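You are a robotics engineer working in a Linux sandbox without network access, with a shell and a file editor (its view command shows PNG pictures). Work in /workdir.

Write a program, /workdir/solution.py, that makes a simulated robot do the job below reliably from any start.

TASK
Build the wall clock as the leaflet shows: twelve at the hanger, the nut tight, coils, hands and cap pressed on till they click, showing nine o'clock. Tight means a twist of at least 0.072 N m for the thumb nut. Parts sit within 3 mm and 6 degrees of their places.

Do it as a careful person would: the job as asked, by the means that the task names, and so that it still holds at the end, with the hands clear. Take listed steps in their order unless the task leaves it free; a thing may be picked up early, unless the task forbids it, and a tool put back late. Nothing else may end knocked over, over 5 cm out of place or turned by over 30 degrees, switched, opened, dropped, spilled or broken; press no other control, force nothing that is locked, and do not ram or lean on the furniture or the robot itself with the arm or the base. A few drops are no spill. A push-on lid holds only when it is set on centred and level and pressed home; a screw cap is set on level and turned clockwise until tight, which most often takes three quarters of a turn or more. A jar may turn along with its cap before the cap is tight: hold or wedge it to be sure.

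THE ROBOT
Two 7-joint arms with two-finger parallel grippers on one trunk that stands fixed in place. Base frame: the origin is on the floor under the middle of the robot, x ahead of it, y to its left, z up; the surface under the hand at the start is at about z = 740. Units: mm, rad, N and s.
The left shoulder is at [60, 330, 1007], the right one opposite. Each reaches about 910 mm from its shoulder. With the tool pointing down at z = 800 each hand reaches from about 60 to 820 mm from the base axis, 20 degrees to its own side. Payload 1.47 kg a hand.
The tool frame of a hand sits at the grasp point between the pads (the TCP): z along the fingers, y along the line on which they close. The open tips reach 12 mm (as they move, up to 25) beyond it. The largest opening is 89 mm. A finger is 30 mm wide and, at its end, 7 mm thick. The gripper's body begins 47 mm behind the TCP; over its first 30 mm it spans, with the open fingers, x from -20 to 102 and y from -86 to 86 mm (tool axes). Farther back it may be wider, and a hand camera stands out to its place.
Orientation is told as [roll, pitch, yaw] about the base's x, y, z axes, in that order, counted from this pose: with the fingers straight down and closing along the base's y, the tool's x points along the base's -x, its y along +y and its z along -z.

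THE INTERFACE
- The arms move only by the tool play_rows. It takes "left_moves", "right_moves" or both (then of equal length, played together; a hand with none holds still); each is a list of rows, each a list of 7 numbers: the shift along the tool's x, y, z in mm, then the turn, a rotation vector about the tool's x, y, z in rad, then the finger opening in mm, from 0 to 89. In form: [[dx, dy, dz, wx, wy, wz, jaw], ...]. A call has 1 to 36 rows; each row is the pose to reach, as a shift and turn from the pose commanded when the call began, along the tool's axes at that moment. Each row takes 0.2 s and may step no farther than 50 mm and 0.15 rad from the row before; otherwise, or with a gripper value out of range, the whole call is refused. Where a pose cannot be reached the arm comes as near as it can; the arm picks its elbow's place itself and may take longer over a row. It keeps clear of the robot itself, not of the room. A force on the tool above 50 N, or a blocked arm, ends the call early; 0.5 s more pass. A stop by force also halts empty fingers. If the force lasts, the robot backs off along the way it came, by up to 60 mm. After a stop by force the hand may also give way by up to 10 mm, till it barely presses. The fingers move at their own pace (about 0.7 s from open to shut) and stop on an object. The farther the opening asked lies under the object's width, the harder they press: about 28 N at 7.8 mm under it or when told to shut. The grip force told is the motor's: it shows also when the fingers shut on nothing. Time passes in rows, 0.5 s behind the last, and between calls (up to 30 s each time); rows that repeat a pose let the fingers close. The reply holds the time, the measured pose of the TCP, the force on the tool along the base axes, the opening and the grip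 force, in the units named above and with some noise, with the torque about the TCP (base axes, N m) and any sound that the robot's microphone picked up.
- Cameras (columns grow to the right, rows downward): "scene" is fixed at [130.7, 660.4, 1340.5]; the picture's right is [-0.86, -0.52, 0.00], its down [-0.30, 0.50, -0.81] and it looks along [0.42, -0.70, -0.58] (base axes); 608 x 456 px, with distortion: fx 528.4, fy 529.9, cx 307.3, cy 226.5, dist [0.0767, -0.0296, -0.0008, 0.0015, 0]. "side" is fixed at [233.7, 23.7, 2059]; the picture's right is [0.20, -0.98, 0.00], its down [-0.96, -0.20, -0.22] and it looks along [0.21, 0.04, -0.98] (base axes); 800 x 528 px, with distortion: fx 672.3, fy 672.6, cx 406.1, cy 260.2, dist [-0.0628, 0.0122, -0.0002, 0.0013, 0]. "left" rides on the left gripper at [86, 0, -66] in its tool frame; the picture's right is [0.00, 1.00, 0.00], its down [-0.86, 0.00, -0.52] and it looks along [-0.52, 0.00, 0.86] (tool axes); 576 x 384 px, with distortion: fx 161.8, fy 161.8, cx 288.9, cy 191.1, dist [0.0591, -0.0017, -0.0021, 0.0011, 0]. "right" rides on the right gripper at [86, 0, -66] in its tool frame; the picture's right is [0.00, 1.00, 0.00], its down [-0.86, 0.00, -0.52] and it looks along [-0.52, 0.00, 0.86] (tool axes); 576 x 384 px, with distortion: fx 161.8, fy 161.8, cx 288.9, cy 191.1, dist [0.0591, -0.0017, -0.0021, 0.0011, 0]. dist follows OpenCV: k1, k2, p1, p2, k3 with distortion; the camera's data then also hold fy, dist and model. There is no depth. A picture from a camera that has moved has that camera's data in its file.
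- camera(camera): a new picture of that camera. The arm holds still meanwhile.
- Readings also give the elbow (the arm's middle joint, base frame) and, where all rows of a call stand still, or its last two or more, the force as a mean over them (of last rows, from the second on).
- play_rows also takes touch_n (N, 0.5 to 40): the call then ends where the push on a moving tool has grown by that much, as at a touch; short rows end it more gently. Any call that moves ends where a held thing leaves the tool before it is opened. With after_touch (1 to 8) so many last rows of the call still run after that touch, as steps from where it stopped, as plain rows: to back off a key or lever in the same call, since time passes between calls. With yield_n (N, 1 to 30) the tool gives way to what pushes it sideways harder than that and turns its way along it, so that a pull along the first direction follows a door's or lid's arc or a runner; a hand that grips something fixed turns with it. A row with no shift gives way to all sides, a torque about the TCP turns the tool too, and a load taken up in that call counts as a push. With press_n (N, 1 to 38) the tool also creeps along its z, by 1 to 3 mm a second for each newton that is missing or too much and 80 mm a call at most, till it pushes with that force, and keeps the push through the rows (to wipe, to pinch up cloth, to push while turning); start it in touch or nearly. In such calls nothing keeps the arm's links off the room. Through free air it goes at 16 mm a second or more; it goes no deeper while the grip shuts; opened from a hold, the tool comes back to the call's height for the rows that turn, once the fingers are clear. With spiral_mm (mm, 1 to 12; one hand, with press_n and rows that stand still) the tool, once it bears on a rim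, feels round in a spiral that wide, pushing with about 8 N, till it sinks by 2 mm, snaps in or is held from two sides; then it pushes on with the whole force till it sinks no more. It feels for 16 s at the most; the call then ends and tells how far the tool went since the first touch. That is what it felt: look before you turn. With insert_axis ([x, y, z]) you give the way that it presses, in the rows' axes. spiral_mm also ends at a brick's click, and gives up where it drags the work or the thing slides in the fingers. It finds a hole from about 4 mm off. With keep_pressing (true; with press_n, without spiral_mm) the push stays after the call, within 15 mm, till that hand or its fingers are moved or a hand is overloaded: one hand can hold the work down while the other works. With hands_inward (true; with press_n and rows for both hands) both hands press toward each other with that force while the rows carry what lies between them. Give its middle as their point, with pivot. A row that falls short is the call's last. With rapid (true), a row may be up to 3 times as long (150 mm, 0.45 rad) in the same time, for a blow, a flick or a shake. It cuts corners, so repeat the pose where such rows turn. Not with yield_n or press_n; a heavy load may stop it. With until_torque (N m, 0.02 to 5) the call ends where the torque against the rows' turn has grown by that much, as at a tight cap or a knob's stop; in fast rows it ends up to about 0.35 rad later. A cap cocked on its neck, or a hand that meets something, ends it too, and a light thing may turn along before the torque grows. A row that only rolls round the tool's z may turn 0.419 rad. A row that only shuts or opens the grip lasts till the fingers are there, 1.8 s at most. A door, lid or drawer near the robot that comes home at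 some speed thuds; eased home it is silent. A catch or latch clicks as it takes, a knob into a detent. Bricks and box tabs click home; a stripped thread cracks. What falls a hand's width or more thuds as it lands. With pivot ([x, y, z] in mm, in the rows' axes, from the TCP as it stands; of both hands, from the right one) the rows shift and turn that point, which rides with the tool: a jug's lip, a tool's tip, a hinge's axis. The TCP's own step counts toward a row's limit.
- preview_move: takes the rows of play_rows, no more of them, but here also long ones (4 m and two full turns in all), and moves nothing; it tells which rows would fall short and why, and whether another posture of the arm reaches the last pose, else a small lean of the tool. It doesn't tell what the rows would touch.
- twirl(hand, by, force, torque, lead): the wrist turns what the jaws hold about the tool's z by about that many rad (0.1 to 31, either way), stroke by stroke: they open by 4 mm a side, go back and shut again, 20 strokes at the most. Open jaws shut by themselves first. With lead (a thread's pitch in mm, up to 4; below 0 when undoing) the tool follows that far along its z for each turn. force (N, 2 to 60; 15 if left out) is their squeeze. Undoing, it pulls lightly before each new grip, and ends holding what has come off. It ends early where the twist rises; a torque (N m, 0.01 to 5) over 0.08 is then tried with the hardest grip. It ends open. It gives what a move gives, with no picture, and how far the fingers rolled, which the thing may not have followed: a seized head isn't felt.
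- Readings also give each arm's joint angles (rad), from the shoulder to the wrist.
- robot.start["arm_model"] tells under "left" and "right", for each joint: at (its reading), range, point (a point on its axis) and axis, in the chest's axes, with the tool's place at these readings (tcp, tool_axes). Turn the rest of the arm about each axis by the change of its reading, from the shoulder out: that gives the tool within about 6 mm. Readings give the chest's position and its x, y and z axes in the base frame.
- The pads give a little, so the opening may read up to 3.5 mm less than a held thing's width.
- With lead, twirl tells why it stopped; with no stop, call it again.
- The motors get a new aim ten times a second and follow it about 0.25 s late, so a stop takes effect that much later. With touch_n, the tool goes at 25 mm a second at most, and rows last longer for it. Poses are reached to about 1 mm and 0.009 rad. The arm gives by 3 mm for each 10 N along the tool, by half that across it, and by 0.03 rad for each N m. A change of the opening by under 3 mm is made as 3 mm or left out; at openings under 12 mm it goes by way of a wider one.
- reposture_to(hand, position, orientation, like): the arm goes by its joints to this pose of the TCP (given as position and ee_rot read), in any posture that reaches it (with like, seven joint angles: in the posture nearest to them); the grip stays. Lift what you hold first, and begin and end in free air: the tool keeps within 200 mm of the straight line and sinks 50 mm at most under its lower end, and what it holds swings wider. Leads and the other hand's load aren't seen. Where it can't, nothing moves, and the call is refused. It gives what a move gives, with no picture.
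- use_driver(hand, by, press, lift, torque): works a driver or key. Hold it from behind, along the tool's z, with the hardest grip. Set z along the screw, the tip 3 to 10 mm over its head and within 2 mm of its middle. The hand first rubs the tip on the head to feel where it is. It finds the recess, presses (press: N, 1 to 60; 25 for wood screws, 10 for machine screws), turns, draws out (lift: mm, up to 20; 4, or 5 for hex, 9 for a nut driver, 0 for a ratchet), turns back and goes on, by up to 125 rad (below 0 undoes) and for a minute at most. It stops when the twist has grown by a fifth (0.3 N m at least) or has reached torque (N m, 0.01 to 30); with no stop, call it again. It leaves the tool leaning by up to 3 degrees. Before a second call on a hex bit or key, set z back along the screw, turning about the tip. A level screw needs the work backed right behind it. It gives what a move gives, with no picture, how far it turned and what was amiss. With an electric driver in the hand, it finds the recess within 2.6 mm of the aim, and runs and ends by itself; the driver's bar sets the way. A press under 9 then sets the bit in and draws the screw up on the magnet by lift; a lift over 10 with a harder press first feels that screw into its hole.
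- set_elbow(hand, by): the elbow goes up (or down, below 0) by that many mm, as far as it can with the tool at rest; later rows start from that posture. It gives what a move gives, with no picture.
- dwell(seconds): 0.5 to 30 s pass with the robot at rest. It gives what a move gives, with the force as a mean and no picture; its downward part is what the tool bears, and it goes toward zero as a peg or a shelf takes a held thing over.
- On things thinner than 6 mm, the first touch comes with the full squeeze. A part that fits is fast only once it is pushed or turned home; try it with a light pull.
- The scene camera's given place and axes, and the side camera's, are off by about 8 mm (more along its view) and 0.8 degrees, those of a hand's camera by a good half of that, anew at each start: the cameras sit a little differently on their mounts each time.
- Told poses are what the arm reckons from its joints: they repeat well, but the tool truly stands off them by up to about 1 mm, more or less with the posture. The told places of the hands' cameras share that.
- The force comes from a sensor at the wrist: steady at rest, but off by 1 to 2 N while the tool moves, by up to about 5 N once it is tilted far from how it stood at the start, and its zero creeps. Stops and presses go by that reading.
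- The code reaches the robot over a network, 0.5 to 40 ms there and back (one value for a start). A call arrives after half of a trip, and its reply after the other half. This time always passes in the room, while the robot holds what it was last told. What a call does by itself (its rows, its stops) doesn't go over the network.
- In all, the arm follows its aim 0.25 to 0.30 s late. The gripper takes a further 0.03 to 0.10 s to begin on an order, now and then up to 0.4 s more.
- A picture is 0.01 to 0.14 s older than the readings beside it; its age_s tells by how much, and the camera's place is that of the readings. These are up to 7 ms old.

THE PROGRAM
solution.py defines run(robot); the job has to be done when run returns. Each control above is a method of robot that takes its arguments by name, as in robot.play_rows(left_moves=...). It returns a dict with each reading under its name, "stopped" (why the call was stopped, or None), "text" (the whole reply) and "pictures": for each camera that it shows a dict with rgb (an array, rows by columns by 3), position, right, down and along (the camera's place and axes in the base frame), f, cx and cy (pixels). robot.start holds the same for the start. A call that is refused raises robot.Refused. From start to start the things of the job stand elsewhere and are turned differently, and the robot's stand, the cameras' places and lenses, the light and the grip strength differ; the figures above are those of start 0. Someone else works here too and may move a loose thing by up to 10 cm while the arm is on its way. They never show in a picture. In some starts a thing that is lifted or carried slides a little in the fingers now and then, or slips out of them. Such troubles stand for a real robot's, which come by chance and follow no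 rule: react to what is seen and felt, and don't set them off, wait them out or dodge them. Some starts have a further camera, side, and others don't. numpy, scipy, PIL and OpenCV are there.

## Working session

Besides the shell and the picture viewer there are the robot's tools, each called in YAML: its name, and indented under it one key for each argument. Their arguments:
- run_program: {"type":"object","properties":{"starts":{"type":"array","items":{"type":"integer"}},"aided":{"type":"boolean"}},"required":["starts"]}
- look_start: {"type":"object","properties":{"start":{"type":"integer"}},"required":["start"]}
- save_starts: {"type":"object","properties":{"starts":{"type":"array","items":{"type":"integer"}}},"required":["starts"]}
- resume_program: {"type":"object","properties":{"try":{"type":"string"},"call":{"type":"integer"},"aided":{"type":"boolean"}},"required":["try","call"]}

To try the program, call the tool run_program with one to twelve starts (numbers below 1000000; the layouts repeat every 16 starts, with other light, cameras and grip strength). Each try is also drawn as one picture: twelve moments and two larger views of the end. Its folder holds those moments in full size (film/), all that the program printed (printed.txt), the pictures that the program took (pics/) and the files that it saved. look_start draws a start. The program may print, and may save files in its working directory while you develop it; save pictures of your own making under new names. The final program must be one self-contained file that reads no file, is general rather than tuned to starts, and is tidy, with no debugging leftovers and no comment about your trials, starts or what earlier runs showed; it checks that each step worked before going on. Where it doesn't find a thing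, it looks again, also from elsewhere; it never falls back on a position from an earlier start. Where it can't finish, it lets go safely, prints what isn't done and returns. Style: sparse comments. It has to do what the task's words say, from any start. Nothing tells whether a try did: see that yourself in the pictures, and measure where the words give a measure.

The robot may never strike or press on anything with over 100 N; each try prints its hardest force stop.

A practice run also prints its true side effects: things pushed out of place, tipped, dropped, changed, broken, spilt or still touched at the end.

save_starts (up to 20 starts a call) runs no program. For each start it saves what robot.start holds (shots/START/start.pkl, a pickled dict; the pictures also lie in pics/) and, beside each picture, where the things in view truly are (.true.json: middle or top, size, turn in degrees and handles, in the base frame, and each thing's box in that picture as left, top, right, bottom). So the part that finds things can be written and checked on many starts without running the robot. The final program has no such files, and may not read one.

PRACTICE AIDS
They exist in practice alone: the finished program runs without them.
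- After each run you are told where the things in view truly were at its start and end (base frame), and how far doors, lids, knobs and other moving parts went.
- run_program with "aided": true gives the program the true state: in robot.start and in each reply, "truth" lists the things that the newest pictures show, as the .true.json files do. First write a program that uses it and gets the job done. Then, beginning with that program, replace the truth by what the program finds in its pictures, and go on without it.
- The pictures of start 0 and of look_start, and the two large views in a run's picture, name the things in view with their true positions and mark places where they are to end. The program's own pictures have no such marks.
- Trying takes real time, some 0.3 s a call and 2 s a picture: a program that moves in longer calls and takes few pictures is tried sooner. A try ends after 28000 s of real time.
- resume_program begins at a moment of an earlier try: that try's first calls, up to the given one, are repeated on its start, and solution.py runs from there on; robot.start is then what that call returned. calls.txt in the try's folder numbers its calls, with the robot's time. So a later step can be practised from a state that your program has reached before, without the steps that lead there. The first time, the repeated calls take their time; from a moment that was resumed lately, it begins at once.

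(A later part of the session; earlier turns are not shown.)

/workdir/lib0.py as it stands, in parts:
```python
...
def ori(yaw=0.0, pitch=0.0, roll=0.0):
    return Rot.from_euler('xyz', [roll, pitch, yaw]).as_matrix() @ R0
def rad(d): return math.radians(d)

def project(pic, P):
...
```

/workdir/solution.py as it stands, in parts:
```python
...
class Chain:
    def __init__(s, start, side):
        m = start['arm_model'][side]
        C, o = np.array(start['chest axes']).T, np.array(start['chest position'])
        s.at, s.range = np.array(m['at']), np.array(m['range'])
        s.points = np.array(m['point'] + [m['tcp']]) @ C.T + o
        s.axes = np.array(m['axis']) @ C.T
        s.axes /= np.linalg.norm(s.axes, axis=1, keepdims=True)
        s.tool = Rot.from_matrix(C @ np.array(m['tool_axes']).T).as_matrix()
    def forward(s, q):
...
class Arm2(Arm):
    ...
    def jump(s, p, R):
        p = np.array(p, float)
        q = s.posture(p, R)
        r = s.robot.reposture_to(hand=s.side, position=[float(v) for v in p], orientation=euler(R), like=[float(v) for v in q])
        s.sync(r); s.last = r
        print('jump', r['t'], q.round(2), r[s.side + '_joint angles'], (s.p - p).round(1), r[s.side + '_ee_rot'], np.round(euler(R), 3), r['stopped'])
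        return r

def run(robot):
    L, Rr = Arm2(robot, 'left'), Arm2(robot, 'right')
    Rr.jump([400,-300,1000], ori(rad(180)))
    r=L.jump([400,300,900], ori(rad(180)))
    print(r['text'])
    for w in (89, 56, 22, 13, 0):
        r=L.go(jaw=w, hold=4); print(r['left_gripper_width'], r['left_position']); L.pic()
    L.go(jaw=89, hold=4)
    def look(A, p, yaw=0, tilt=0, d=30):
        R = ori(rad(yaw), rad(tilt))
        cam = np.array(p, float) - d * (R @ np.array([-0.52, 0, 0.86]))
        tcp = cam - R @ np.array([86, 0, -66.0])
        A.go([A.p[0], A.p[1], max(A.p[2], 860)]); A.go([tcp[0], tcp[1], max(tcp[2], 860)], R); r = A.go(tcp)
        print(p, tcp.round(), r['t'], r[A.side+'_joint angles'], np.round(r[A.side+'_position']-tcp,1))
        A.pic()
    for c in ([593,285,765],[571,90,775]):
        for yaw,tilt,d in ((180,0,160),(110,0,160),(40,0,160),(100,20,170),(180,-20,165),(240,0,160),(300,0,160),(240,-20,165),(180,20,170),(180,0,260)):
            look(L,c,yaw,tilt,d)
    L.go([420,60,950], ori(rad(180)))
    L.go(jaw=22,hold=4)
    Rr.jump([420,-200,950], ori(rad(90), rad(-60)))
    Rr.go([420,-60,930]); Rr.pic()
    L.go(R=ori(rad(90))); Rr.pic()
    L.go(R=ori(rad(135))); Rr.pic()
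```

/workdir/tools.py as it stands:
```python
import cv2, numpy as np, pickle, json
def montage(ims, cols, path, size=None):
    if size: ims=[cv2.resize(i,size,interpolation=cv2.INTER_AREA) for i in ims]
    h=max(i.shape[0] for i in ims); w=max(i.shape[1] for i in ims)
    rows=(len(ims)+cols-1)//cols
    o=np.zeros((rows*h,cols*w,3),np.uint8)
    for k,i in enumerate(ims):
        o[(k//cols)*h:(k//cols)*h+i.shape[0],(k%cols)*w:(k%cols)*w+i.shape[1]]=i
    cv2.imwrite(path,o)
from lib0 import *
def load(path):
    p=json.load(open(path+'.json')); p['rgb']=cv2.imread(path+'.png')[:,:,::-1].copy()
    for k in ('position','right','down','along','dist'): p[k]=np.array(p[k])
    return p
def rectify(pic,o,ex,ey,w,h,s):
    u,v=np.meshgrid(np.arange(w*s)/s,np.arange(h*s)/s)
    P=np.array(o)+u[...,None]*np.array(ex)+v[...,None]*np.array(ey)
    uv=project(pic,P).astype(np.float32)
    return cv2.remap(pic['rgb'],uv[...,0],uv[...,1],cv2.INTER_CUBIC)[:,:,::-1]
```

View /workdir/v/a.png

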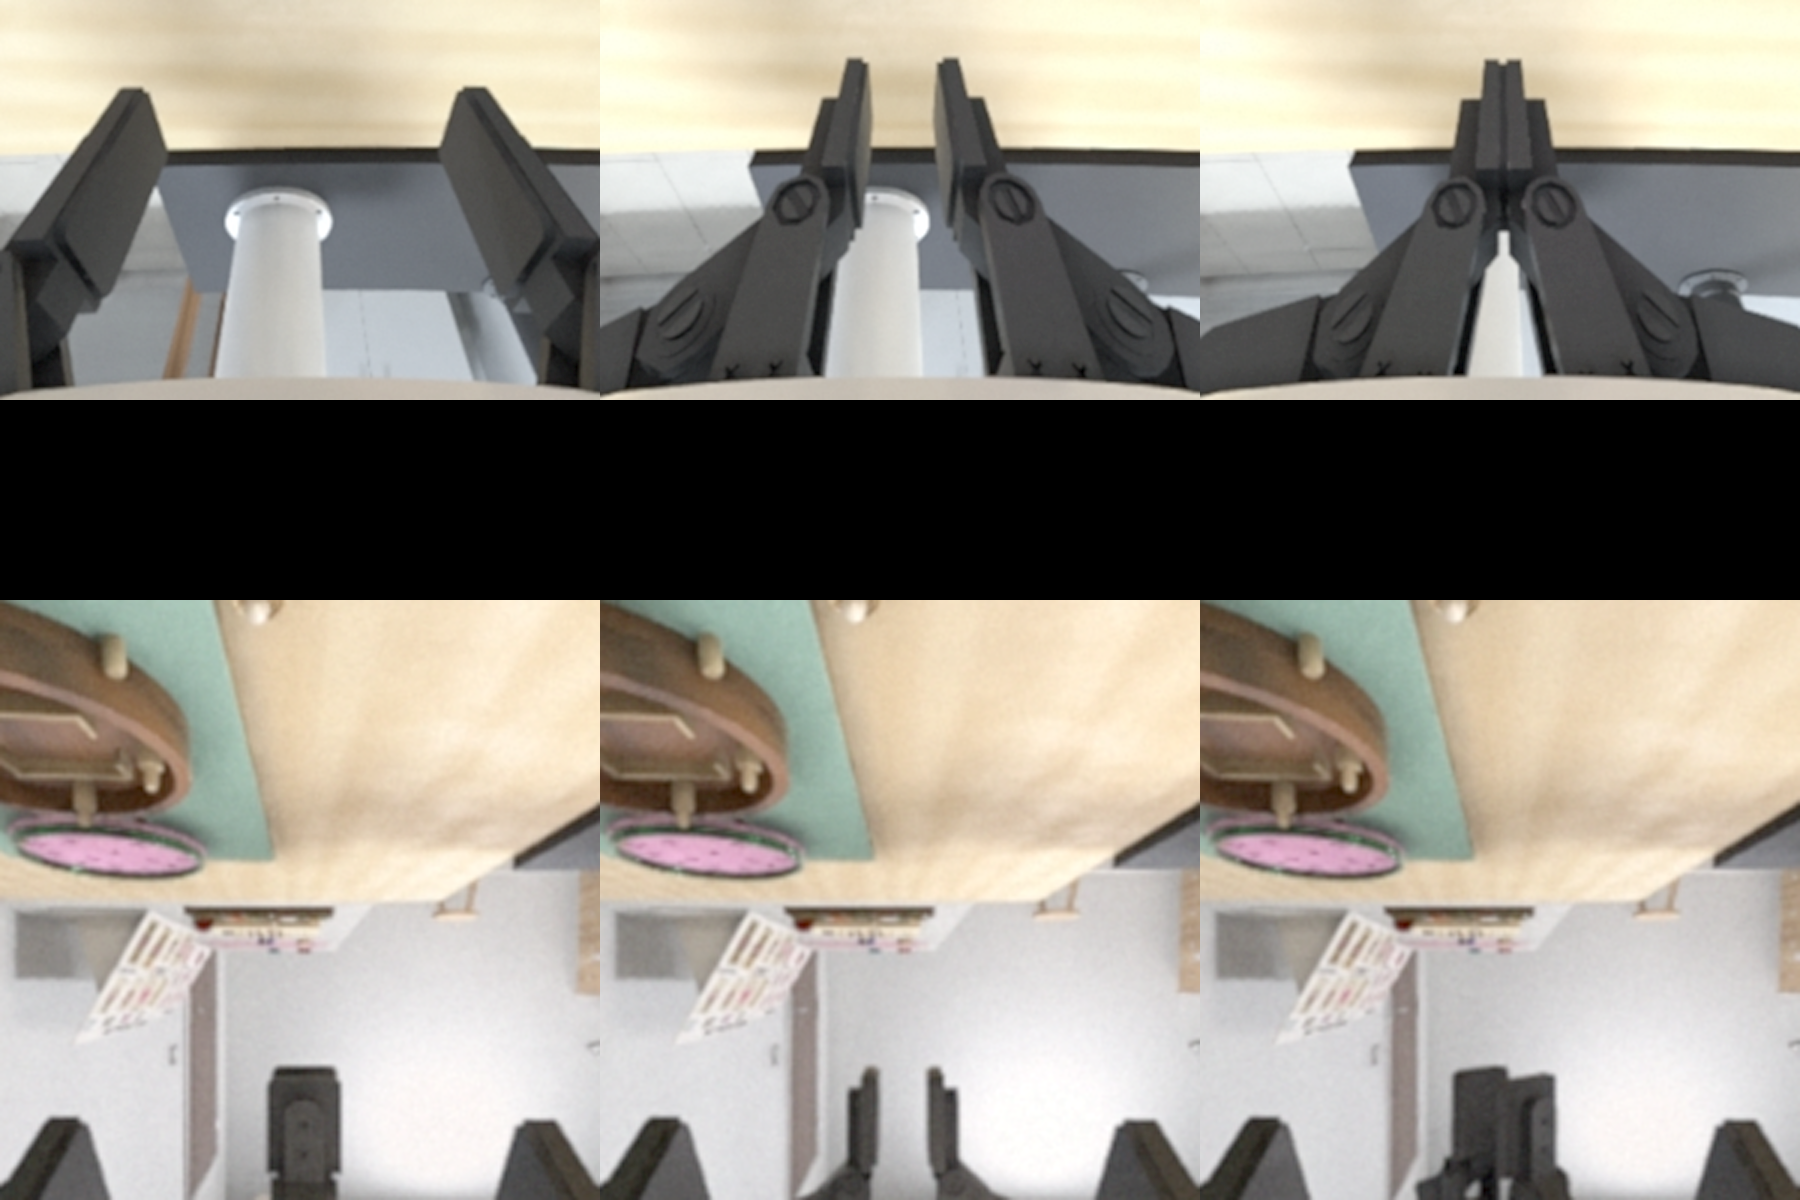

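```bash
cd /workdir; cat > ba.py <<'E'
from tools import *
from scipy.optimize import least_squares
import glob
np.set_printoptions(precision=2,suppress=True,linewidth=150)
d='runs/004_start0/pics/'
names=['020','025','029','034','039','043','048','053','057','062','067','071','076','081','086','090','095','099','104','109']
pics=[load(d+n+'_left') for n in names]
def fix(p,x):
    q=dict(p); A=np.stack([p['right'],p['down'],p['along']],1)
    q['position']=p['position']+A@x[:3]
    B=A@Rot.from_rotvec(x[3:6]/100).as_matrix()
    q['right'],q['down'],q['along']=B.T
    return q
def dark(p,uv,r=5):
    g=p['rgb'].astype(float).mean(2)
    for it in range(4):
        u,v=np.round(uv).astype(int); w=g[v-r:v+r+1,u-r:u+r+1]
        m=np.clip(np.percentile(w,75)*0.85-w,0,np.percentile(w,75)*0.35)
        yy,xx=np.mgrid[-r:r+1,-r:r+1]
        uv=np.array([u+(m*xx).sum()/m.sum(),v+(m*yy).sum()/m.sum()])
    return uv
if __name__=='__main__':
    a=rad(-50)
    H=np.array([[593,285,765]]+[[593+58*math.cos(a+k*np.pi/2),285+58*math.sin(a+k*np.pi/2),765] for k in range(4)],float)
    x=np.zeros(6)
    for it in range(3):
        obs=[[dark(p,project(fix(p,x),h),8 if it==0 else 6) for h in H] for p in pics[:10]]
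        def res(v): return np.r_[np.concatenate([(project(fix(p,v[:6]),v[6:].reshape(5,3))-o).ravel() for p,o in zip(pics,obs)]),v[:6]*0.02]
        s=least_squares(res,np.r_[x,H.ravel()],loss='soft_l1',f_scale=0.3)
        x=s.x[:6];H=s.x[6:].reshape(5,3)
    print(x);print(H);print(s.fun[:-6].reshape(10,10)); print(np.linalg.norm(H-H[0],axis=1))
    np.save('v/x0.npy',x)
E
python3 ba.py
```

```text
[   0.5    58.91 -244.19   13.48    0.64   -6.94]
[[590.65 283.74 769.84]
 [700.3  169.8  783.04]
 [704.68 390.93 785.56]
 [481.12 397.76 783.08]
 [477.41 176.23 783.39]]
[[-0.46 -0.02 -1.44  0.16  1.46 -0.01  4.01 -6.06 -1.68 -7.28]
 [-0.45 -0.14  0.35 -0.08 -1.39  2.17 -0.08 -5.48 -0.95  1.7 ]
 [ 0.21 -0.69 -0.02  0.35  0.28 -5.48  1.83  2.16  0.57  0.25]
 [ 0.04 -0.53  0.01 -1.83 -3.87  1.28  0.04  0.06  1.53 -0.68]
 [ 0.01 -0.13  0.12 -0.09  0.32 -1.72  1.43 -3.62  0.12 -0.28]
 [-0.07 -0.5   2.09  4.19 -0.52  0.55  0.53 -0.55  0.04 -6.79]
 [-0.46  0.45  2.09 -4.17  0.16  3.74 -0.17  0.71 -0.66  1.8 ]
 [ 0.12  0.36 -2.22 -3.13 -0.71 -0.2  -0.65  0.26  0.55 -0.26]
 [-0.3  -0.22  1.21 -1.75 -0.32 -2.28 -3.94  3.07  2.38  5.05]
 [-0.24  3.72 -0.48  6.06  1.02  3.57 -3.48  7.66  3.84  7.02]]
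[  0.   158.67 157.29 158.67 156.73]
```

```bash
cd /workdir; cat >> tools.py <<'E'
def top(p,c,z,half,s,grid=10):
    im=rectify(p,[c[0]+half,c[1]+half,z],[0,-1,0],[-1,0,0],2*half,2*half,s).copy()
    if grid:
        for k in range(-(half//grid)*grid,half+1,grid):
            t=int((half+k)*s)
            for l in range(-(half//grid)*grid,half+1,grid):
                cv2.circle(im,(t,int((half+l)*s)),1,(255,0,0) if k and l else (0,0,255),-1)
    return im
E
python3 -c "
from ba import *
montage([top(pics[i],[593,285],765,90,3) for i in (0,2,6)]+[top(pics[i],[571,90],772,90,3) for i in (10,12,16)],3,'v/a.png')
"
```

```text
(no output)
```

View /workdir/v/a.png

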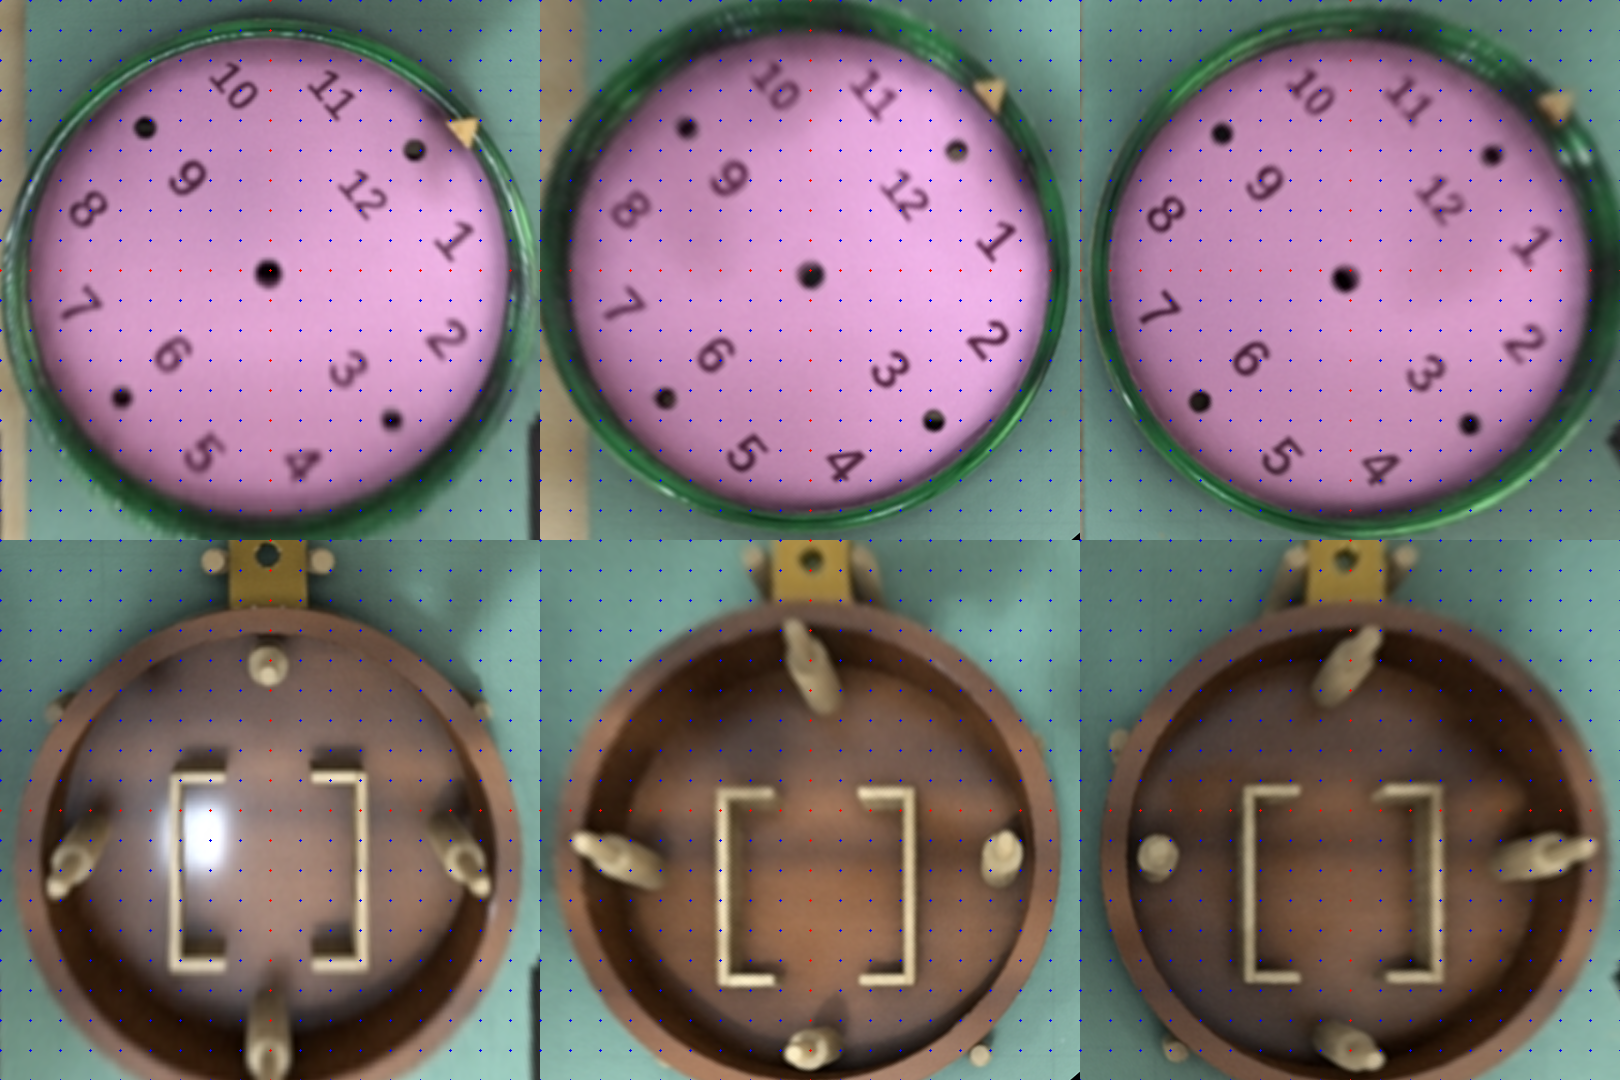

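```bash
cd /workdir; sed -i 's/58\*math/63*math/g' ba.py; python3 ba.py
```

```text
[ -15.83   80.71 -246.69   19.04    5.34  -13.97]
[[591.35 283.21 763.62]
 [712.29 176.   782.27]
 [697.99 404.05 795.95]
 [467.42 392.22 786.31]
 [483.9  161.91 770.7 ]]
[[-0.09  0.17 -1.51  0.37  0.02  0.45  1.6  -4.16 -1.88 -6.99]
 [-0.34 -0.04  1.28  0.09  3.77 -7.11 -0.   -0.8  -2.06 -0.11]
 [ 0.17 -0.41 -0.7   1.16  0.68  0.66  3.9   3.13  0.55 -0.13]
 [-0.16  0.55  0.07 -0.51  8.8  -2.06 -1.58 -6.34 -0.85  0.51]
 [ 0.36 -0.55  0.44 -0.61 -1.53 -0.83 -0.04 -0.16  0.1   0.28]
 [ 0.33 -0.11  2.86  5.54 -0.06  0.1  -1.29  0.07  0.37 -5.66]
 [-0.22  1.01  2.26 -0.94  2.55  4.94 -0.08 -0.25 -0.3   1.85]
 [ 0.49  0.16 -1.34 -0.58 -0.8   0.07 -2.26  0.36 -0.16  0.01]
 [-0.23  0.91  0.24 -0.25 -2.06 -2.38  5.68 -3.18  2.96  5.32]
 [-1.66  5.36 -2.75  6.73  2.66 -0.28 -7.66 11.55  4.01  8.17]]
[  0.   162.69 164.37 166.61 162.2 ]
```

```bash
cd /workdir; python3 - <<'E'
s=open('ba.py').read()
a=s.index('def dark'); b=s.index("if __name__")
s=s[:a]+'''def dark(p,h,r=7):
    h=np.array(h,float)
    g=p['rgb'].astype(np.float32).mean(2)
    for it in range(5):
        t=np.arange(-r,r+0.01,0.25); xx,yy=np.meshgrid(t,t)
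        uv=project(p,h+np.stack([xx,yy,0*xx],-1)).astype(np.float32)
        w=cv2.remap(g,uv[...,0],uv[...,1],cv2.INTER_LINEAR)
        m=np.clip(np.percentile(w,75)*0.75-w,0,np.percentile(w,75)*0.3)*(xx**2+yy**2<r*r)
        h[:2]+=[(m*xx).sum()/m.sum(),(m*yy).sum()/m.sum()]
    return project(p,h)
'''+s[b:].replace("dark(p,project(fix(p,x),h),8 if it==0 else 6)","dark(fix(p,x),h)")
open('ba.py','w').write(s)
E
python3 ba.py
```

```text
[0.25 1.62 7.69 0.36 0.05 0.9 ]
[[591.23 285.53 766.07]
 [629.87 239.05 766.62]
 [637.77 324.09 766.35]
 [552.63 332.04 766.32]
 [544.85 246.96 766.52]]
[[-0.14  0.09 -0.45  0.09 -0.11  0.03 -0.08  0.06 -0.19 -0.01]
 [ 0.02  0.2   0.04  0.06  0.1   0.12 -0.03 -0.02 -0.17  0.12]
 [ 0.16 -0.09  0.17 -0.2   0.09 -0.21  0.24 -0.19  0.15 -0.36]
 [ 0.   -0.34 -0.   -0.17  0.14 -0.31 -0.02 -0.32 -0.08 -0.24]
 [-0.06 -0.28 -0.05 -0.24 -0.22 -0.3  -0.14 -0.14 -0.12 -0.13]
 [ 0.09 -0.09  0.04 -0.    0.1  -0.19  0.12 -0.28  0.1  -0.19]
 [ 0.08  1.    0.09  0.85 -0.02  1.14  0.11  1.09  0.16  0.93]
 [-0.04 -0.02  0.02  0.18 -0.03  0.19 -0.32  0.13 -0.07  0.17]
 [ 0.05  0.23  0.09 -0.02 -0.11  0.07 -0.05  0.24  0.08  0.24]
 [-0.   -0.04  0.05 -0.04  0.06  0.08 -0.    0.   -0.05  0.02]]
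[ 0.   60.45 60.44 60.44 60.33]
```

```bash
cd /workdir; cat > f1.py <<'E'
from ba import *
x=np.load('v/x0.npy')
ims=[]
R=ori(3.138,-0.002,0.005); P=np.array([400.2,299.7,900.5])
for n,w in (('005',88.9),('007',55.9),('010',22.1)):
    p=load(d+n+'_left')
    print(R.T@(p['position']-P),R.T@p['right'],(R.T@p['along']).tolist())
    p=fix(p,x); print(R.T@(p['position']-P))
    tip=12+math.sqrt(55**2-(w/2-9)**2)-42.039
    S=10
    uv0=project(p,P+R@np.array([0,w/2+3,tip-5])).astype(int)
    u0,v0=uv0-[30,25]
    im=cv2.resize(p['rgb'][v0:v0+60,u0:u0+60,::-1],None,fx=S,fy=S,interpolation=cv2.INTER_CUBIC)
    im=(255*(im/255.)**0.7).astype(np.uint8)
    for a in (-15,15):
        for b in (0,7):
            for c in (0,-10,-20):
                uv=(project(p,P+R@np.array([a,w/2+b,tip+c]))-[u0,v0]+0.5)*S
                cv2.circle(im,tuple(uv.astype(int)),3,(0,0,255),-1)
    ims.append(im)
montage(ims,3,'v/a.png')
E
python3 f1.py
```

```text
[ 84.87  -0.47 -66.37] [-0.  1. -0.] [-0.5163747619631189, 0.00037911901805624847, 0.8564470628569536]
[ 79.5   -0.22 -60.62]
[ 84.96  -1.17 -66.58] [ 0.01  1.   -0.  ] [-0.5164589942434542, 0.004880392143066349, 0.8562697349769929]
[ 79.6   -0.88 -60.83]
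[ 84.96  -1.17 -66.58] [ 0.01  1.   -0.  ] [-0.5165589933980982, 0.004880750403172968, 0.8562699367693843]
[ 79.6   -0.88 -60.83]
```

View /workdir/v/a.png

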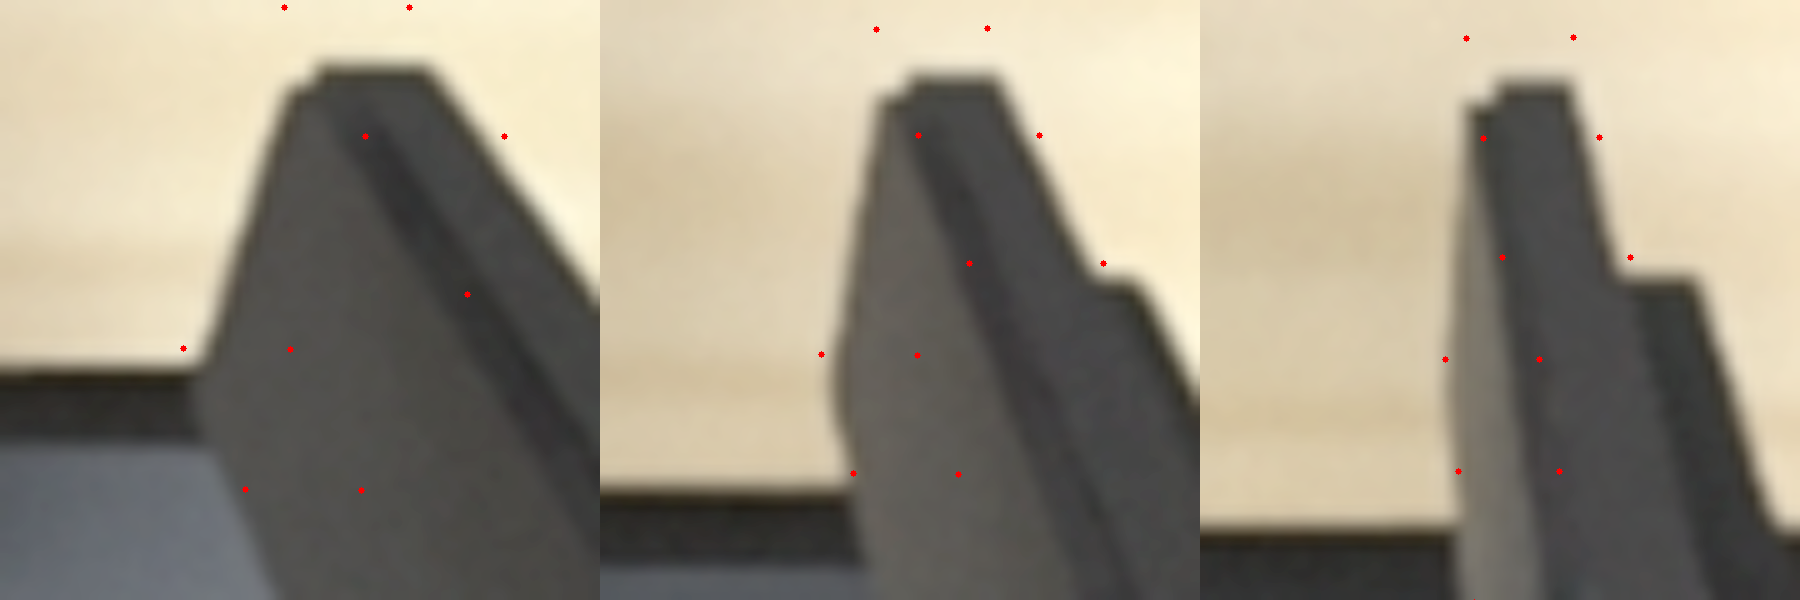

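```bash
cd /workdir; python3 -c "
from tools import *
np.set_printoptions(precision=4,suppress=True,linewidth=170)
for s in range(16):
    d=pickle.load(open(f'shots/{s}/start.pkl','rb'))
    o=[]
    for side in ('left','right'):
        e=d[side+'_ee_rot']; R=ori(e[2],e[1],e[0]); p=d['pictures'][side]
        o+=[(R.T@(p['position']-d[side+'_position'])).round(1),R.T@p['along'],(R.T@p['right'])[[0,2]]]
    print(s,*o)
"
grep -n "" runs/004_start0/pics/005_left.json runs/004_start0/pics/007_left.json | cut -c1-250
```

```text
0 [ 87.8   0.7 -66.5] [-0.5172 -0.0011  0.8559] [0.0008 0.0018] [ 87.    0.5 -66.6] [-0.5172 -0.0014  0.8558] [0.0003 0.0017]
1 [ 86.6   0.8 -66.3] [-0.5171 -0.0003  0.8559] [-0.0002  0.0002] [ 86.3   0.9 -66.5] [-0.5174  0.0006  0.8557] [-0.0006 -0.0012]
2 [ 85.3   0.7 -66.1] [-0.5194 -0.0006  0.8546] [-0.0007  0.0002] [ 85.9   0.1 -66.8] [-0.5191 -0.0002  0.8547] [-0.0008 -0.0002]
3 [ 87.2  -1.2 -66.3] [-0.5177  0.0004  0.8556] [0.0018 0.0007] [ 87.1   0.  -67.1] [-0.5171 -0.0008  0.8559] [0.0006 0.0014]
4 [ 85.8   1.4 -66.6] [-0.5182  0.0008  0.8553] [ 0.0007 -0.0006] [ 85.6   0.3 -66.9] [-0.5175  0.0012  0.8557] [ 0.0003 -0.0012]
5 [ 85.7  -0.6 -66.6] [-0.5158  0.0007  0.8567] [ 0.0001 -0.0008] [ 86.4  -0.6 -66.6] [-0.515   0.0018  0.8572] [ 0.0002 -0.002 ]
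6 [ 85.    0.2 -66.3] [-0.5171 -0.0011  0.8559] [-0.0013  0.0005] [ 85.8  -0.3 -67. ] [-0.5166 -0.001   0.8562] [-0.0012  0.0004]
7 [ 87.7  -1.3 -66.3] [-0.5183  0.0007  0.8553] [ 0.0004 -0.0006] [ 87.2  -0.1 -66.9] [-0.5169  0.0015  0.8561] [ 0.0014 -0.0009]
8 [ 85.3   1.1 -66.6] [-0.5163 -0.0012  0.8564] [-0.002   0.0002] [ 85.7  -0.1 -67. ] [-0.5168 -0.0003  0.8562] [-0.0016 -0.0006]
9 [ 88.    0.1 -66.3] [-0.5153  0.0027  0.857 ] [ 0.0025 -0.0017] [ 86.9   0.6 -67.1] [-0.5159  0.0018  0.8566] [ 0.0007 -0.0016]
10 [ 85.9   1.4 -66.6] [-0.5173 -0.0013  0.8558] [-0.0027 -0.0001] [ 85.9   0.3 -66.8] [-0.5172 -0.0009  0.8559] [-0.0015  0.0002]
11 [ 86.6   1.5 -66.5] [-0.5159 -0.0011  0.8566] [0.0004 0.0016] [ 86.    0.6 -66.7] [-0.5159 -0.001   0.8566] [0.     0.0012]
12 [ 87.8   0.5 -66.6] [-0.5177 -0.0008  0.8556] [-0.0015  0.    ] [ 86.6   0.6 -66.7] [-0.5174 -0.0006  0.8558] [-0.0008  0.0002]
13 [ 88.   -1.  -66.5] [-0.5164 -0.0001  0.8563] [0.0004 0.0004] [ 87.1   0.3 -66.7] [-0.5163 -0.0003  0.8564] [-0.0009 -0.0002]
14 [ 85.   -1.  -66.6] [-0.5161  0.0012  0.8565] [ 0.     -0.0014] [ 86.2  -0.7 -66.5] [-0.5157  0.0002  0.8567] [-0.0007 -0.0006]
15 [ 86.5  -1.  -66.3] [-0.5174  0.0006  0.8557] [-0.0004 -0.0008] [ 86.8  -0.2 -66.6] [-0.5181  0.0001  0.8554] [-0.0007 -0.0005]
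runs/004_start0/pics/005_left.json:1:{"position": [485.2, 300.2, 966.7], "right": [-0.0053, -1.0, 0.0066], "down": [-0.8554, 0.0079, 0.518], "along": [-0.5181, -0.0028, -0.8554], "f": 161.8, "cx": 288.9, "cy": 191.1, "fy": 161.8, "dist": [0.0591, -0.
runs/004_start0/pics/007_left.json:1:{"position": [485.3, 300.9, 966.9], "right": [0.0033, -1.0, 0.0066], "down": [-0.8552, 0.0006, 0.5183], "along": [-0.5182, -0.0073, -0.8552], "f": 161.8, "cx": 288.9, "cy": 191.1, "fy": 161.8, "dist": [0.0591, -0.
```

```bash
cd /workdir
cat > core.py <<'E'
import math

import cv2
import numpy as np
from scipy.optimize import least_squares
from scipy.spatial.transform import Rotation

DOWN = np.diag([-1.0, 1.0, -1.0])
UP = np.array([0.0, 0.0, 1.0])
LENS_PLACE = np.array([86.3, 0.0, -66.5])
LENS_AXES = np.array([[0, -0.856, -0.517], [1, 0, 0], [0, -0.517, 0.856]])
rad = math.radians


def vec(*values):
    return np.array(values, float)


def unit(v):
    return v / np.linalg.norm(v, axis=-1, keepdims=True)


def wrap(angle, period=2 * math.pi):
    return (angle + period / 2) % period - period / 2


def heading(angle):
    return vec(math.cos(angle), math.sin(angle), 0)


def bearing(v):
    return math.atan2(v[1], v[0])


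def spin(rotvec):
    return cv2.Rodrigues(np.asarray(rotvec, float))[0]


def spin_of(matrix):
    return Rotation.from_matrix(matrix).as_rotvec()


def tool_axes(azimuth, tilt=0.0):
    """Fingers down with the camera toward azimuth; a positive tilt raises the camera."""
    return spin(UP * (azimuth + math.pi)) @ spin([0, tilt, 0]) @ DOWN


def tip_depth(jaw):
    return math.sqrt(55.0 ** 2 - (jaw / 2 - 9) ** 2) - 30.04


class Chain:
    def __init__(self, start, side):
        model = start["arm_model"][side]
        chest, origin = np.array(start["chest axes"]).T, np.array(start["chest position"])
        self.at, self.range = np.array(model["at"]), np.array(model["range"])
        self.points = np.array(model["point"] + [model["tcp"]]) @ chest.T + origin
        self.axes = unit(np.array(model["axis"]) @ chest.T)
        self.tool = Rotation.from_matrix(chest @ np.array(model["tool_axes"]).T).as_matrix()

    def forward(self, q):
        turned, points, axes = np.eye(3), [self.points[0]], []
        for i in range(7):
            axes.append(turned @ self.axes[i])
            turned = turned @ spin(self.axes[i] * (q[i] - self.at[i]))
            points.append(points[-1] + turned @ (self.points[i + 1] - self.points[i]))
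        return np.array(points), np.array(axes), turned @ self.tool

    def solve(self, p, axes, q):
        q = np.array(q, float)
        for _ in range(40):
            points, joint_axes, tool = self.forward(q)
            error = np.r_[(p - points[7]) / 300, spin_of(axes @ tool.T), -q[2]]
            if np.abs(error).max() < 5e-4:
                return q
            jac = np.vstack([np.cross(joint_axes, points[7] - points[:7]).T / 300, joint_axes.T, np.eye(7)[2]])
            step = np.linalg.solve(jac.T @ jac + 1e-4 * np.eye(7), jac.T @ error)
            q += step * min(1, 0.4 / np.abs(step).max())
        return None

    def posture(self, p, axes):
        """Joint angles with the elbow straight up, or None where the pose is out of easy reach."""
        azimuth = bearing(p - 247 * axes[:, 2] - self.points[0])
        q = vec(azimuth * self.axes[0][2], 0.4, 0, 1.7, 0, 1.0, 0)
        _, joint_axes, tool = self.forward(q)
        q[6] = spin_of(axes @ tool.T) @ joint_axes[6]
        q = self.solve(p, axes, q)
        if q is None:
            return None
        q = wrap(q)
        inside = (q > self.range[:, 0] + 0.1) & (q < self.range[:, 1] - 0.1)
        return q if inside.all() and q[3] > 0.62 else None


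class View:
    def __init__(self, picture, tcp, tool, mount):
        self.rgb = np.asarray(picture["rgb"])
        self.focal = vec(picture["f"], picture.get("fy", picture["f"]))
        self.centre = vec(picture["cx"], picture["cy"])
        self.dist = np.asarray(picture.get("dist", np.zeros(5)), float)
        self.tcp, self.tool = tcp, tool
        self.set_mount(mount)

    def set_mount(self, mount):
        self.place = self.tcp + self.tool @ (LENS_PLACE + mount[:3])
        self.axes = self.tool @ LENS_AXES @ spin(mount[3:] / 100)

    def project(self, points):
        local = (points - self.place) @ self.axes
        depth = np.maximum(local[..., 2], 1.0)
        x, y = local[..., 0] / depth, local[..., 1] / depth
        k1, k2, p1, p2, k3 = self.dist
        r2 = np.minimum(x * x + y * y, 9.0)
        gain = 1 + r2 * (k1 + r2 * (k2 + r2 * k3))
        u = x * gain + 2 * p1 * x * y + p2 * (r2 + 2 * x * x)
        v = y * gain + p1 * (r2 + 2 * y * y) + 2 * p2 * x * y
        return np.stack([u, v], -1) * self.focal + self.centre

    def rays(self, pixels):
        flat = (np.asarray(pixels, float).reshape(-1, 1, 2) - self.centre) / self.focal
        flat = cv2.undistortPointsIter(flat, np.eye(3), self.dist, None, None, (3, 30, 1e-7)).reshape(-1, 2)
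        return unit(np.c_[flat, np.ones(len(flat))] @ self.axes.T).reshape(*np.shape(pixels)[:-1], 3)


class Arm:
    def __init__(self, robot, side):
        self.robot, self.side = robot, side
        self.chain = Chain(robot.start, side)
        self.mount = np.zeros(6)
        self.read(robot.start)
        self.jaw = 89.0

    def read(self, reply):
        self.reply = reply
        self.p = np.array(reply[self.side + "_position"], float)
        self.axes = Rotation.from_euler("xyz", reply[self.side + "_ee_rot"]).as_matrix() @ DOWN
        self.width = reply[self.side + "_gripper_width"]
        self.force = np.array(reply[self.side + "_force"], float)
        self.q = np.array(reply[self.side + "_joint angles"], float)
        return reply

    def play(self, rows, **options):
        rows = [[float(v) for v in row] for row in rows]
        self.jaw = rows[-1][6]
        return self.read(self.robot.play_rows(**{self.side + "_moves": rows}, **options))

    def move(self, p=None, axes=None, jaw=None, step=45.0, hold=0, **options):
        p = self.p if p is None else p
        axes = self.axes if axes is None else axes
        jaw = self.jaw if jaw is None else jaw
        shift, turn = self.axes.T @ (p - self.p), spin_of(self.axes.T @ axes)
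        count = max(1, math.ceil(np.linalg.norm(shift) / step), math.ceil(np.linalg.norm(turn) / 0.14))
        rows = [[*(shift * k / count), *(turn * k / count), jaw] for k in range(1, count + 1)]
        return self.play(rows + rows[-1:] * hold, **options)

    def settle(self, p, axes, within=0.2):
        for _ in range(4):
            if np.linalg.norm(p - self.p) < within and np.linalg.norm(spin_of(self.axes.T @ axes)) < 0.006:
                break
            self.move(p, axes)

    def jump(self, p, axes):
        q = self.chain.posture(p, axes)
        self.read(self.robot.reposture_to(hand=self.side, position=p.tolist(), like=q.tolist(),
                                          orientation=Rotation.from_matrix(axes @ DOWN).as_euler("xyz").tolist()))

    def look(self):
        picture = self.read(self.robot.camera(camera=self.side))["pictures"][self.side]
        return View(picture, self.p, self.axes, self.mount)
E
cat > devlog.py <<'E'


import pickle as _pickle
class _Log:
    def __init__(s, robot):
        s._r = robot; s.start = robot.start; s.Refused = robot.Refused; s.n = 0; s.k = 0; s.log = open('log.txt', 'w')
    def __getattr__(s, name):
        f = getattr(s._r, name)
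        def call(**kw):
            r = f(**kw); s.n += 1
            if name == 'camera':
                s.k += 1
                _pickle.dump({k: v for k, v in r.items()}, open('c%03d.pkl' % s.n, 'wb'))
            short = {k: (v if 'moves' not in k else (len(v), [round(x, 2) for x in v[-1]])) for k, v in kw.items()}
            std = ('t:', 'left_', 'right_', 'chest', 'left joints', 'right joints')
            extra = [l for l in r['text'].split('\n') if not l.startswith(std) or 'mean' in l]
            side = 'right' if ('right_moves' in kw or 'right' in (kw.get('hand'), kw.get('camera'))) else 'left'
            print(s.n, name, short, '->', r.get('t'), *[r.get(side + k) for k in ('_position', '_ee_rot', '_force', '_ft_torque', '_gripper_width', '_gripper_force')], extra, file=s.log, flush=True)
            return r
        return call
_run = run
def run(robot):
    _run(_Log(robot))
E
cat > e1.py <<'E'

def lookat(A, p, az, tilt, d):
    R = tool_axes(rad(az), rad(tilt))
    tcp = np.array(p, float) - d * (R @ LENS_AXES[:, 2]) - R @ LENS_PLACE
    hi = vec(tcp[0], tcp[1], max(tcp[2], 860))
    if np.linalg.norm(A.p[:2] - tcp[:2]) > 60 or np.linalg.norm(spin_of(A.axes.T @ R)) > 2:
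        A.move(vec(A.p[0], A.p[1], max(A.p[2], 860))); A.jump(hi + vec(0,0,30), R)
    A.move(tcp, R); e0 = A.p - tcp; A.settle(tcp, R)
    print(A.robot.n+1, p, az, tilt, e0.round(2), (A.p - tcp).round(2), spin_of(A.axes.T @ R).round(4))
    return A.look()
def run(robot):
    L, Rr = Arm(robot, 'left'), Arm(robot, 'right')
    Rr.jump(vec(350,-330,1000), tool_axes(0))
    L.jump(vec(400,300,800), tool_axes(0))
    for w in (89, 56, 22, 0):
        L.move(jaw=w, hold=4); L.look()
    L.move(L.p-vec(0,0,25)); L.move(L.p-vec(0,0,20),touch_n=3,step=2); L.move(L.p+vec(0,0,30))
    L.move(jaw=89,hold=4); L.move(L.p-vec(0,0,50),touch_n=3,step=2); L.move(L.p+vec(0,0,60))
    for c in ([593,285,765],[558,90,772]):
        for az,tilt,d in ((0,0,160),(-70,0,160),(-140,0,160),(-80,20,170),(0,-20,165),(60,0,160),(120,0,160),(60,-20,165),(0,20,170),(0,0,260)):
            lookat(L,c,az,tilt,d)
    for c in ([543,-35,760],[610,-72,755],[519,-138,756],[361,-47,746],[426,-100,747]):
        for az,tilt,d in ((-30,0,135),(-120,0,135),(-120,-25,135),(60,0,135),(60,30,150)):
            if L.chain.posture(np.array(c,float)+vec(0,0,50)-30*heading(rad(az))*np.sign(tilt),tool_axes(rad(az),rad(tilt))) is not None:
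                try: lookat(L,c,az,tilt,d)
                except Exception as e: print('skip',c,az,tilt,e)
    L.move(L.p+vec(0,0,100)); L.jump(vec(350,330,1000), tool_axes(0))
    for c,d in (([706,-112,775],155),([638,-193,755],135)):
        for az,tilt in ((20,0),(-60,0),(100,0),(100,-20),(140,-10)):
            try: lookat(Rr,c,az,tilt,d)
            except Exception as e: print('skip',c,az,tilt,e)
E
cat core.py e1.py devlog.py > solution.py
```

```text
(no output)
```

run_program:
  starts: [0]

```text
start 0: the program crashed; ended at 9 s after 4 calls; force stops 0; side effects: none; picture: runs/005_start0/film.png
truly, at the start (base frame, mm): clock movement middle [706.0, -112.0, 776.0], turned 91.0 degrees; pink clock face middle [593.0, 285.0, 768.0], turned -140.0 degrees; hour coil middle [438.0, 20.0, 748.0], turned -64.0 degrees; hour coil middle [426.0, -100.0, 747.0], turned -155.0 degrees; hour coil middle [543.0, -35.0, 760.0], turned -90.0 degrees; hour coil middle [543.0, -95.0, 760.0], turned -90.0 degrees; thumb nut middle [519.0, -138.0, 756.0], turned 101.0 degrees; hour hand middle [610.0, -72.0, 755.0], turned -98.0 degrees; minute hand middle [638.0, -193.0, 755.0], turned -141.0 degrees; pearl cap middle [361.0, -47.0, 746.0], turned -148.0 degrees; clock case middle [571.0, 90.0, 769.0], turned -90.0 degrees; green work board middle [593.0, 90.0, 757.0], turned -90.0 degrees
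truly, at the end (base frame, mm): clock movement middle [706.0, -112.0, 776.0], turned 91.0 degrees; pink clock face middle [593.0, 285.0, 768.0], turned -140.0 degrees; hour coil middle [438.0, 20.0, 748.0], turned -64.0 degrees; hour coil middle [426.0, -100.0, 747.0], turned -155.0 degrees; hour coil middle [543.0, -35.0, 760.0], turned -90.0 degrees; hour coil middle [543.0, -95.0, 760.0], turned -90.0 degrees; thumb nut middle [519.0, -138.0, 756.0], turned 101.0 degrees; hour hand middle [610.0, -72.0, 755.0], turned -98.0 degrees; minute hand middle [638.0, -193.0, 755.0], turned -141.0 degrees; pearl cap middle [361.0, -47.0, 746.0], turned -148.0 degrees; clock case middle [571.0, 90.0, 769.0], turned -90.0 degrees; green work board middle [593.0, 90.0, 757.0], turned -90.0 degrees
Traceback (most recent call last):
  File "solution.py", line 223, in run
    _run(_Log(robot))
    ~~~~^^^^^^^^^^^^^
  File "solution.py", line 185, in run
    L.move(jaw=w, hold=4); L.look()
                           ~~~~~~^^
  File "solution.py", line 168, in look
    picture = self.read(self.robot.camera(camera=self.side))["pictures"][self.side]
              ~~~~~~~~~^^^^^^^^^^^^^^^^^^^^^^^^^^^^^^^^^^^^^
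  File "solution.py", line 135, in read
    self.p = np.array(reply[self.side + "_position"], float)
                      ~~~~~^^^^^^^^^^^^^^^^^^^^^^^^^
KeyError: 'left_position'
```

```bash
cd /workdir; cat runs/005_start0/printed.txt | cut -c1-250; sed -n 1,18p runs/005_start0/log.txt | cut -c1-420
```

```text
Traceback (most recent call last):
  File "solution.py", line 223, in run
    _run(_Log(robot))
    ~~~~^^^^^^^^^^^^^
  File "solution.py", line 185, in run
    L.move(jaw=w, hold=4); L.look()
                           ~~~~~~^^
  File "solution.py", line 168, in look
    picture = self.read(self.robot.camera(camera=self.side))["pictures"][self.side]
              ~~~~~~~~~^^^^^^^^^^^^^^^^^^^^^^^^^^^^^^^^^^^^^
  File "solution.py", line 135, in read
    self.p = np.array(reply[self.side + "_position"], float)
                      ~~~~~^^^^^^^^^^^^^^^^^^^^^^^^^
KeyError: 'left_position'
1 reposture_to {'hand': 'right', 'position': [350.0, -330.0, 1000.0], 'like': [-0.0007076816559563603, -0.6527122508143575, 2.277378285953091e-11, 2.5169109068497653, -0.00013525675605574605, 1.277238926009714, -0.00023935144708309153], 'orientation': [0.0, 0.0, 3.141592653589793]} -> 3.5 [349.8, -329.5, 999.5] [0.0, 0.0, -3.141] [-0.1, 0.2, 0.1] [-0.02, -0.01, 0.0] 88.9 0.1 []
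2 reposture_to {'hand': 'left', 'position': [400.0, 300.0, 800.0], 'like': [0.08846471660040045, -0.08995999865018733, 1.410251915245908e-09, 2.7034032711978213, 3.511834413050252e-05, 0.5280925037522901, 0.08814513424386305], 'orientation': [0.0, 0.0, 3.141592653589793]} -> 7.3 [400.3, 299.6, 800.3] [0.0, 0.002, -3.142] [0.1, 0.1, 0.1] [-0.01, 0.0, 0.0] 88.9 0.1 []
3 play_rows {'left_moves': (5, [0.0, 0.0, 0.0, 0.0, 0.0, 0.0, 89.0])} -> 8.9 [399.9, 299.8, 800.0] [0.0, 0.0, 3.142] [0.0, 0.1, 0.1] [-0.02, 0.01, 0.0] 88.9 0.0 ['left_mean force: [0.04, 0.08, 0.04]', 'right_mean force: [-0.26, 0.15, 0.04]']
4 camera {'camera': 'left'} -> None None None None None None None ['taken']
```

```bash
cd /workdir; python3 - <<'E'
s=open('core.py').read()
s=s.replace('picture = self.read(self.robot.camera(camera=self.side))["pictures"][self.side]','picture = self.robot.camera(camera=self.side)["pictures"][self.side]')
open('core.py','w').write(s)
s=open('devlog.py').read()
s=s.replace("""_pickle.dump({k: v for k, v in r.items()}, open('c%03d.pkl' % s.n, 'wb'))""","""_pickle.dump(dict(s.last, pictures=r['pictures']), open('c%03d.pkl' % s.n, 'wb'))
                print(s.n, 'camera', kw['camera'], file=s.log); return r
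            if 'left_position' in r: s.last = r""").replace("s.n = 0;","s.n = 0; s.last = robot.start;")
s=s.replace("""short = {k: (v if 'moves' not in k else (len(v), [round(x, 2) for x in v[-1]])) for k, v in kw.items()}""","""short = ' '.join('%s=%s' % (k.replace('_moves', ''), np.round(v, 2).tolist() if isinstance(v, (list, float)) and 'moves' not in k else v if 'moves' not in k else (len(v), [round(x, 2) for x in v[-1]])) for k, v in kw.items() if k != 'like')""")
s=s.replace("if not l.startswith(std) or 'mean' in l]","if not l.split(':')[0].endswith(('position', 'rot', 'force', 'torque', 'width', 'angles', 'elbow', 'axes', 'z of')) and not l.startswith('t:')]")
open('devlog.py','w').write(s)
E
cat core.py e1.py devlog.py > solution.py
```

```text
(no output)
```

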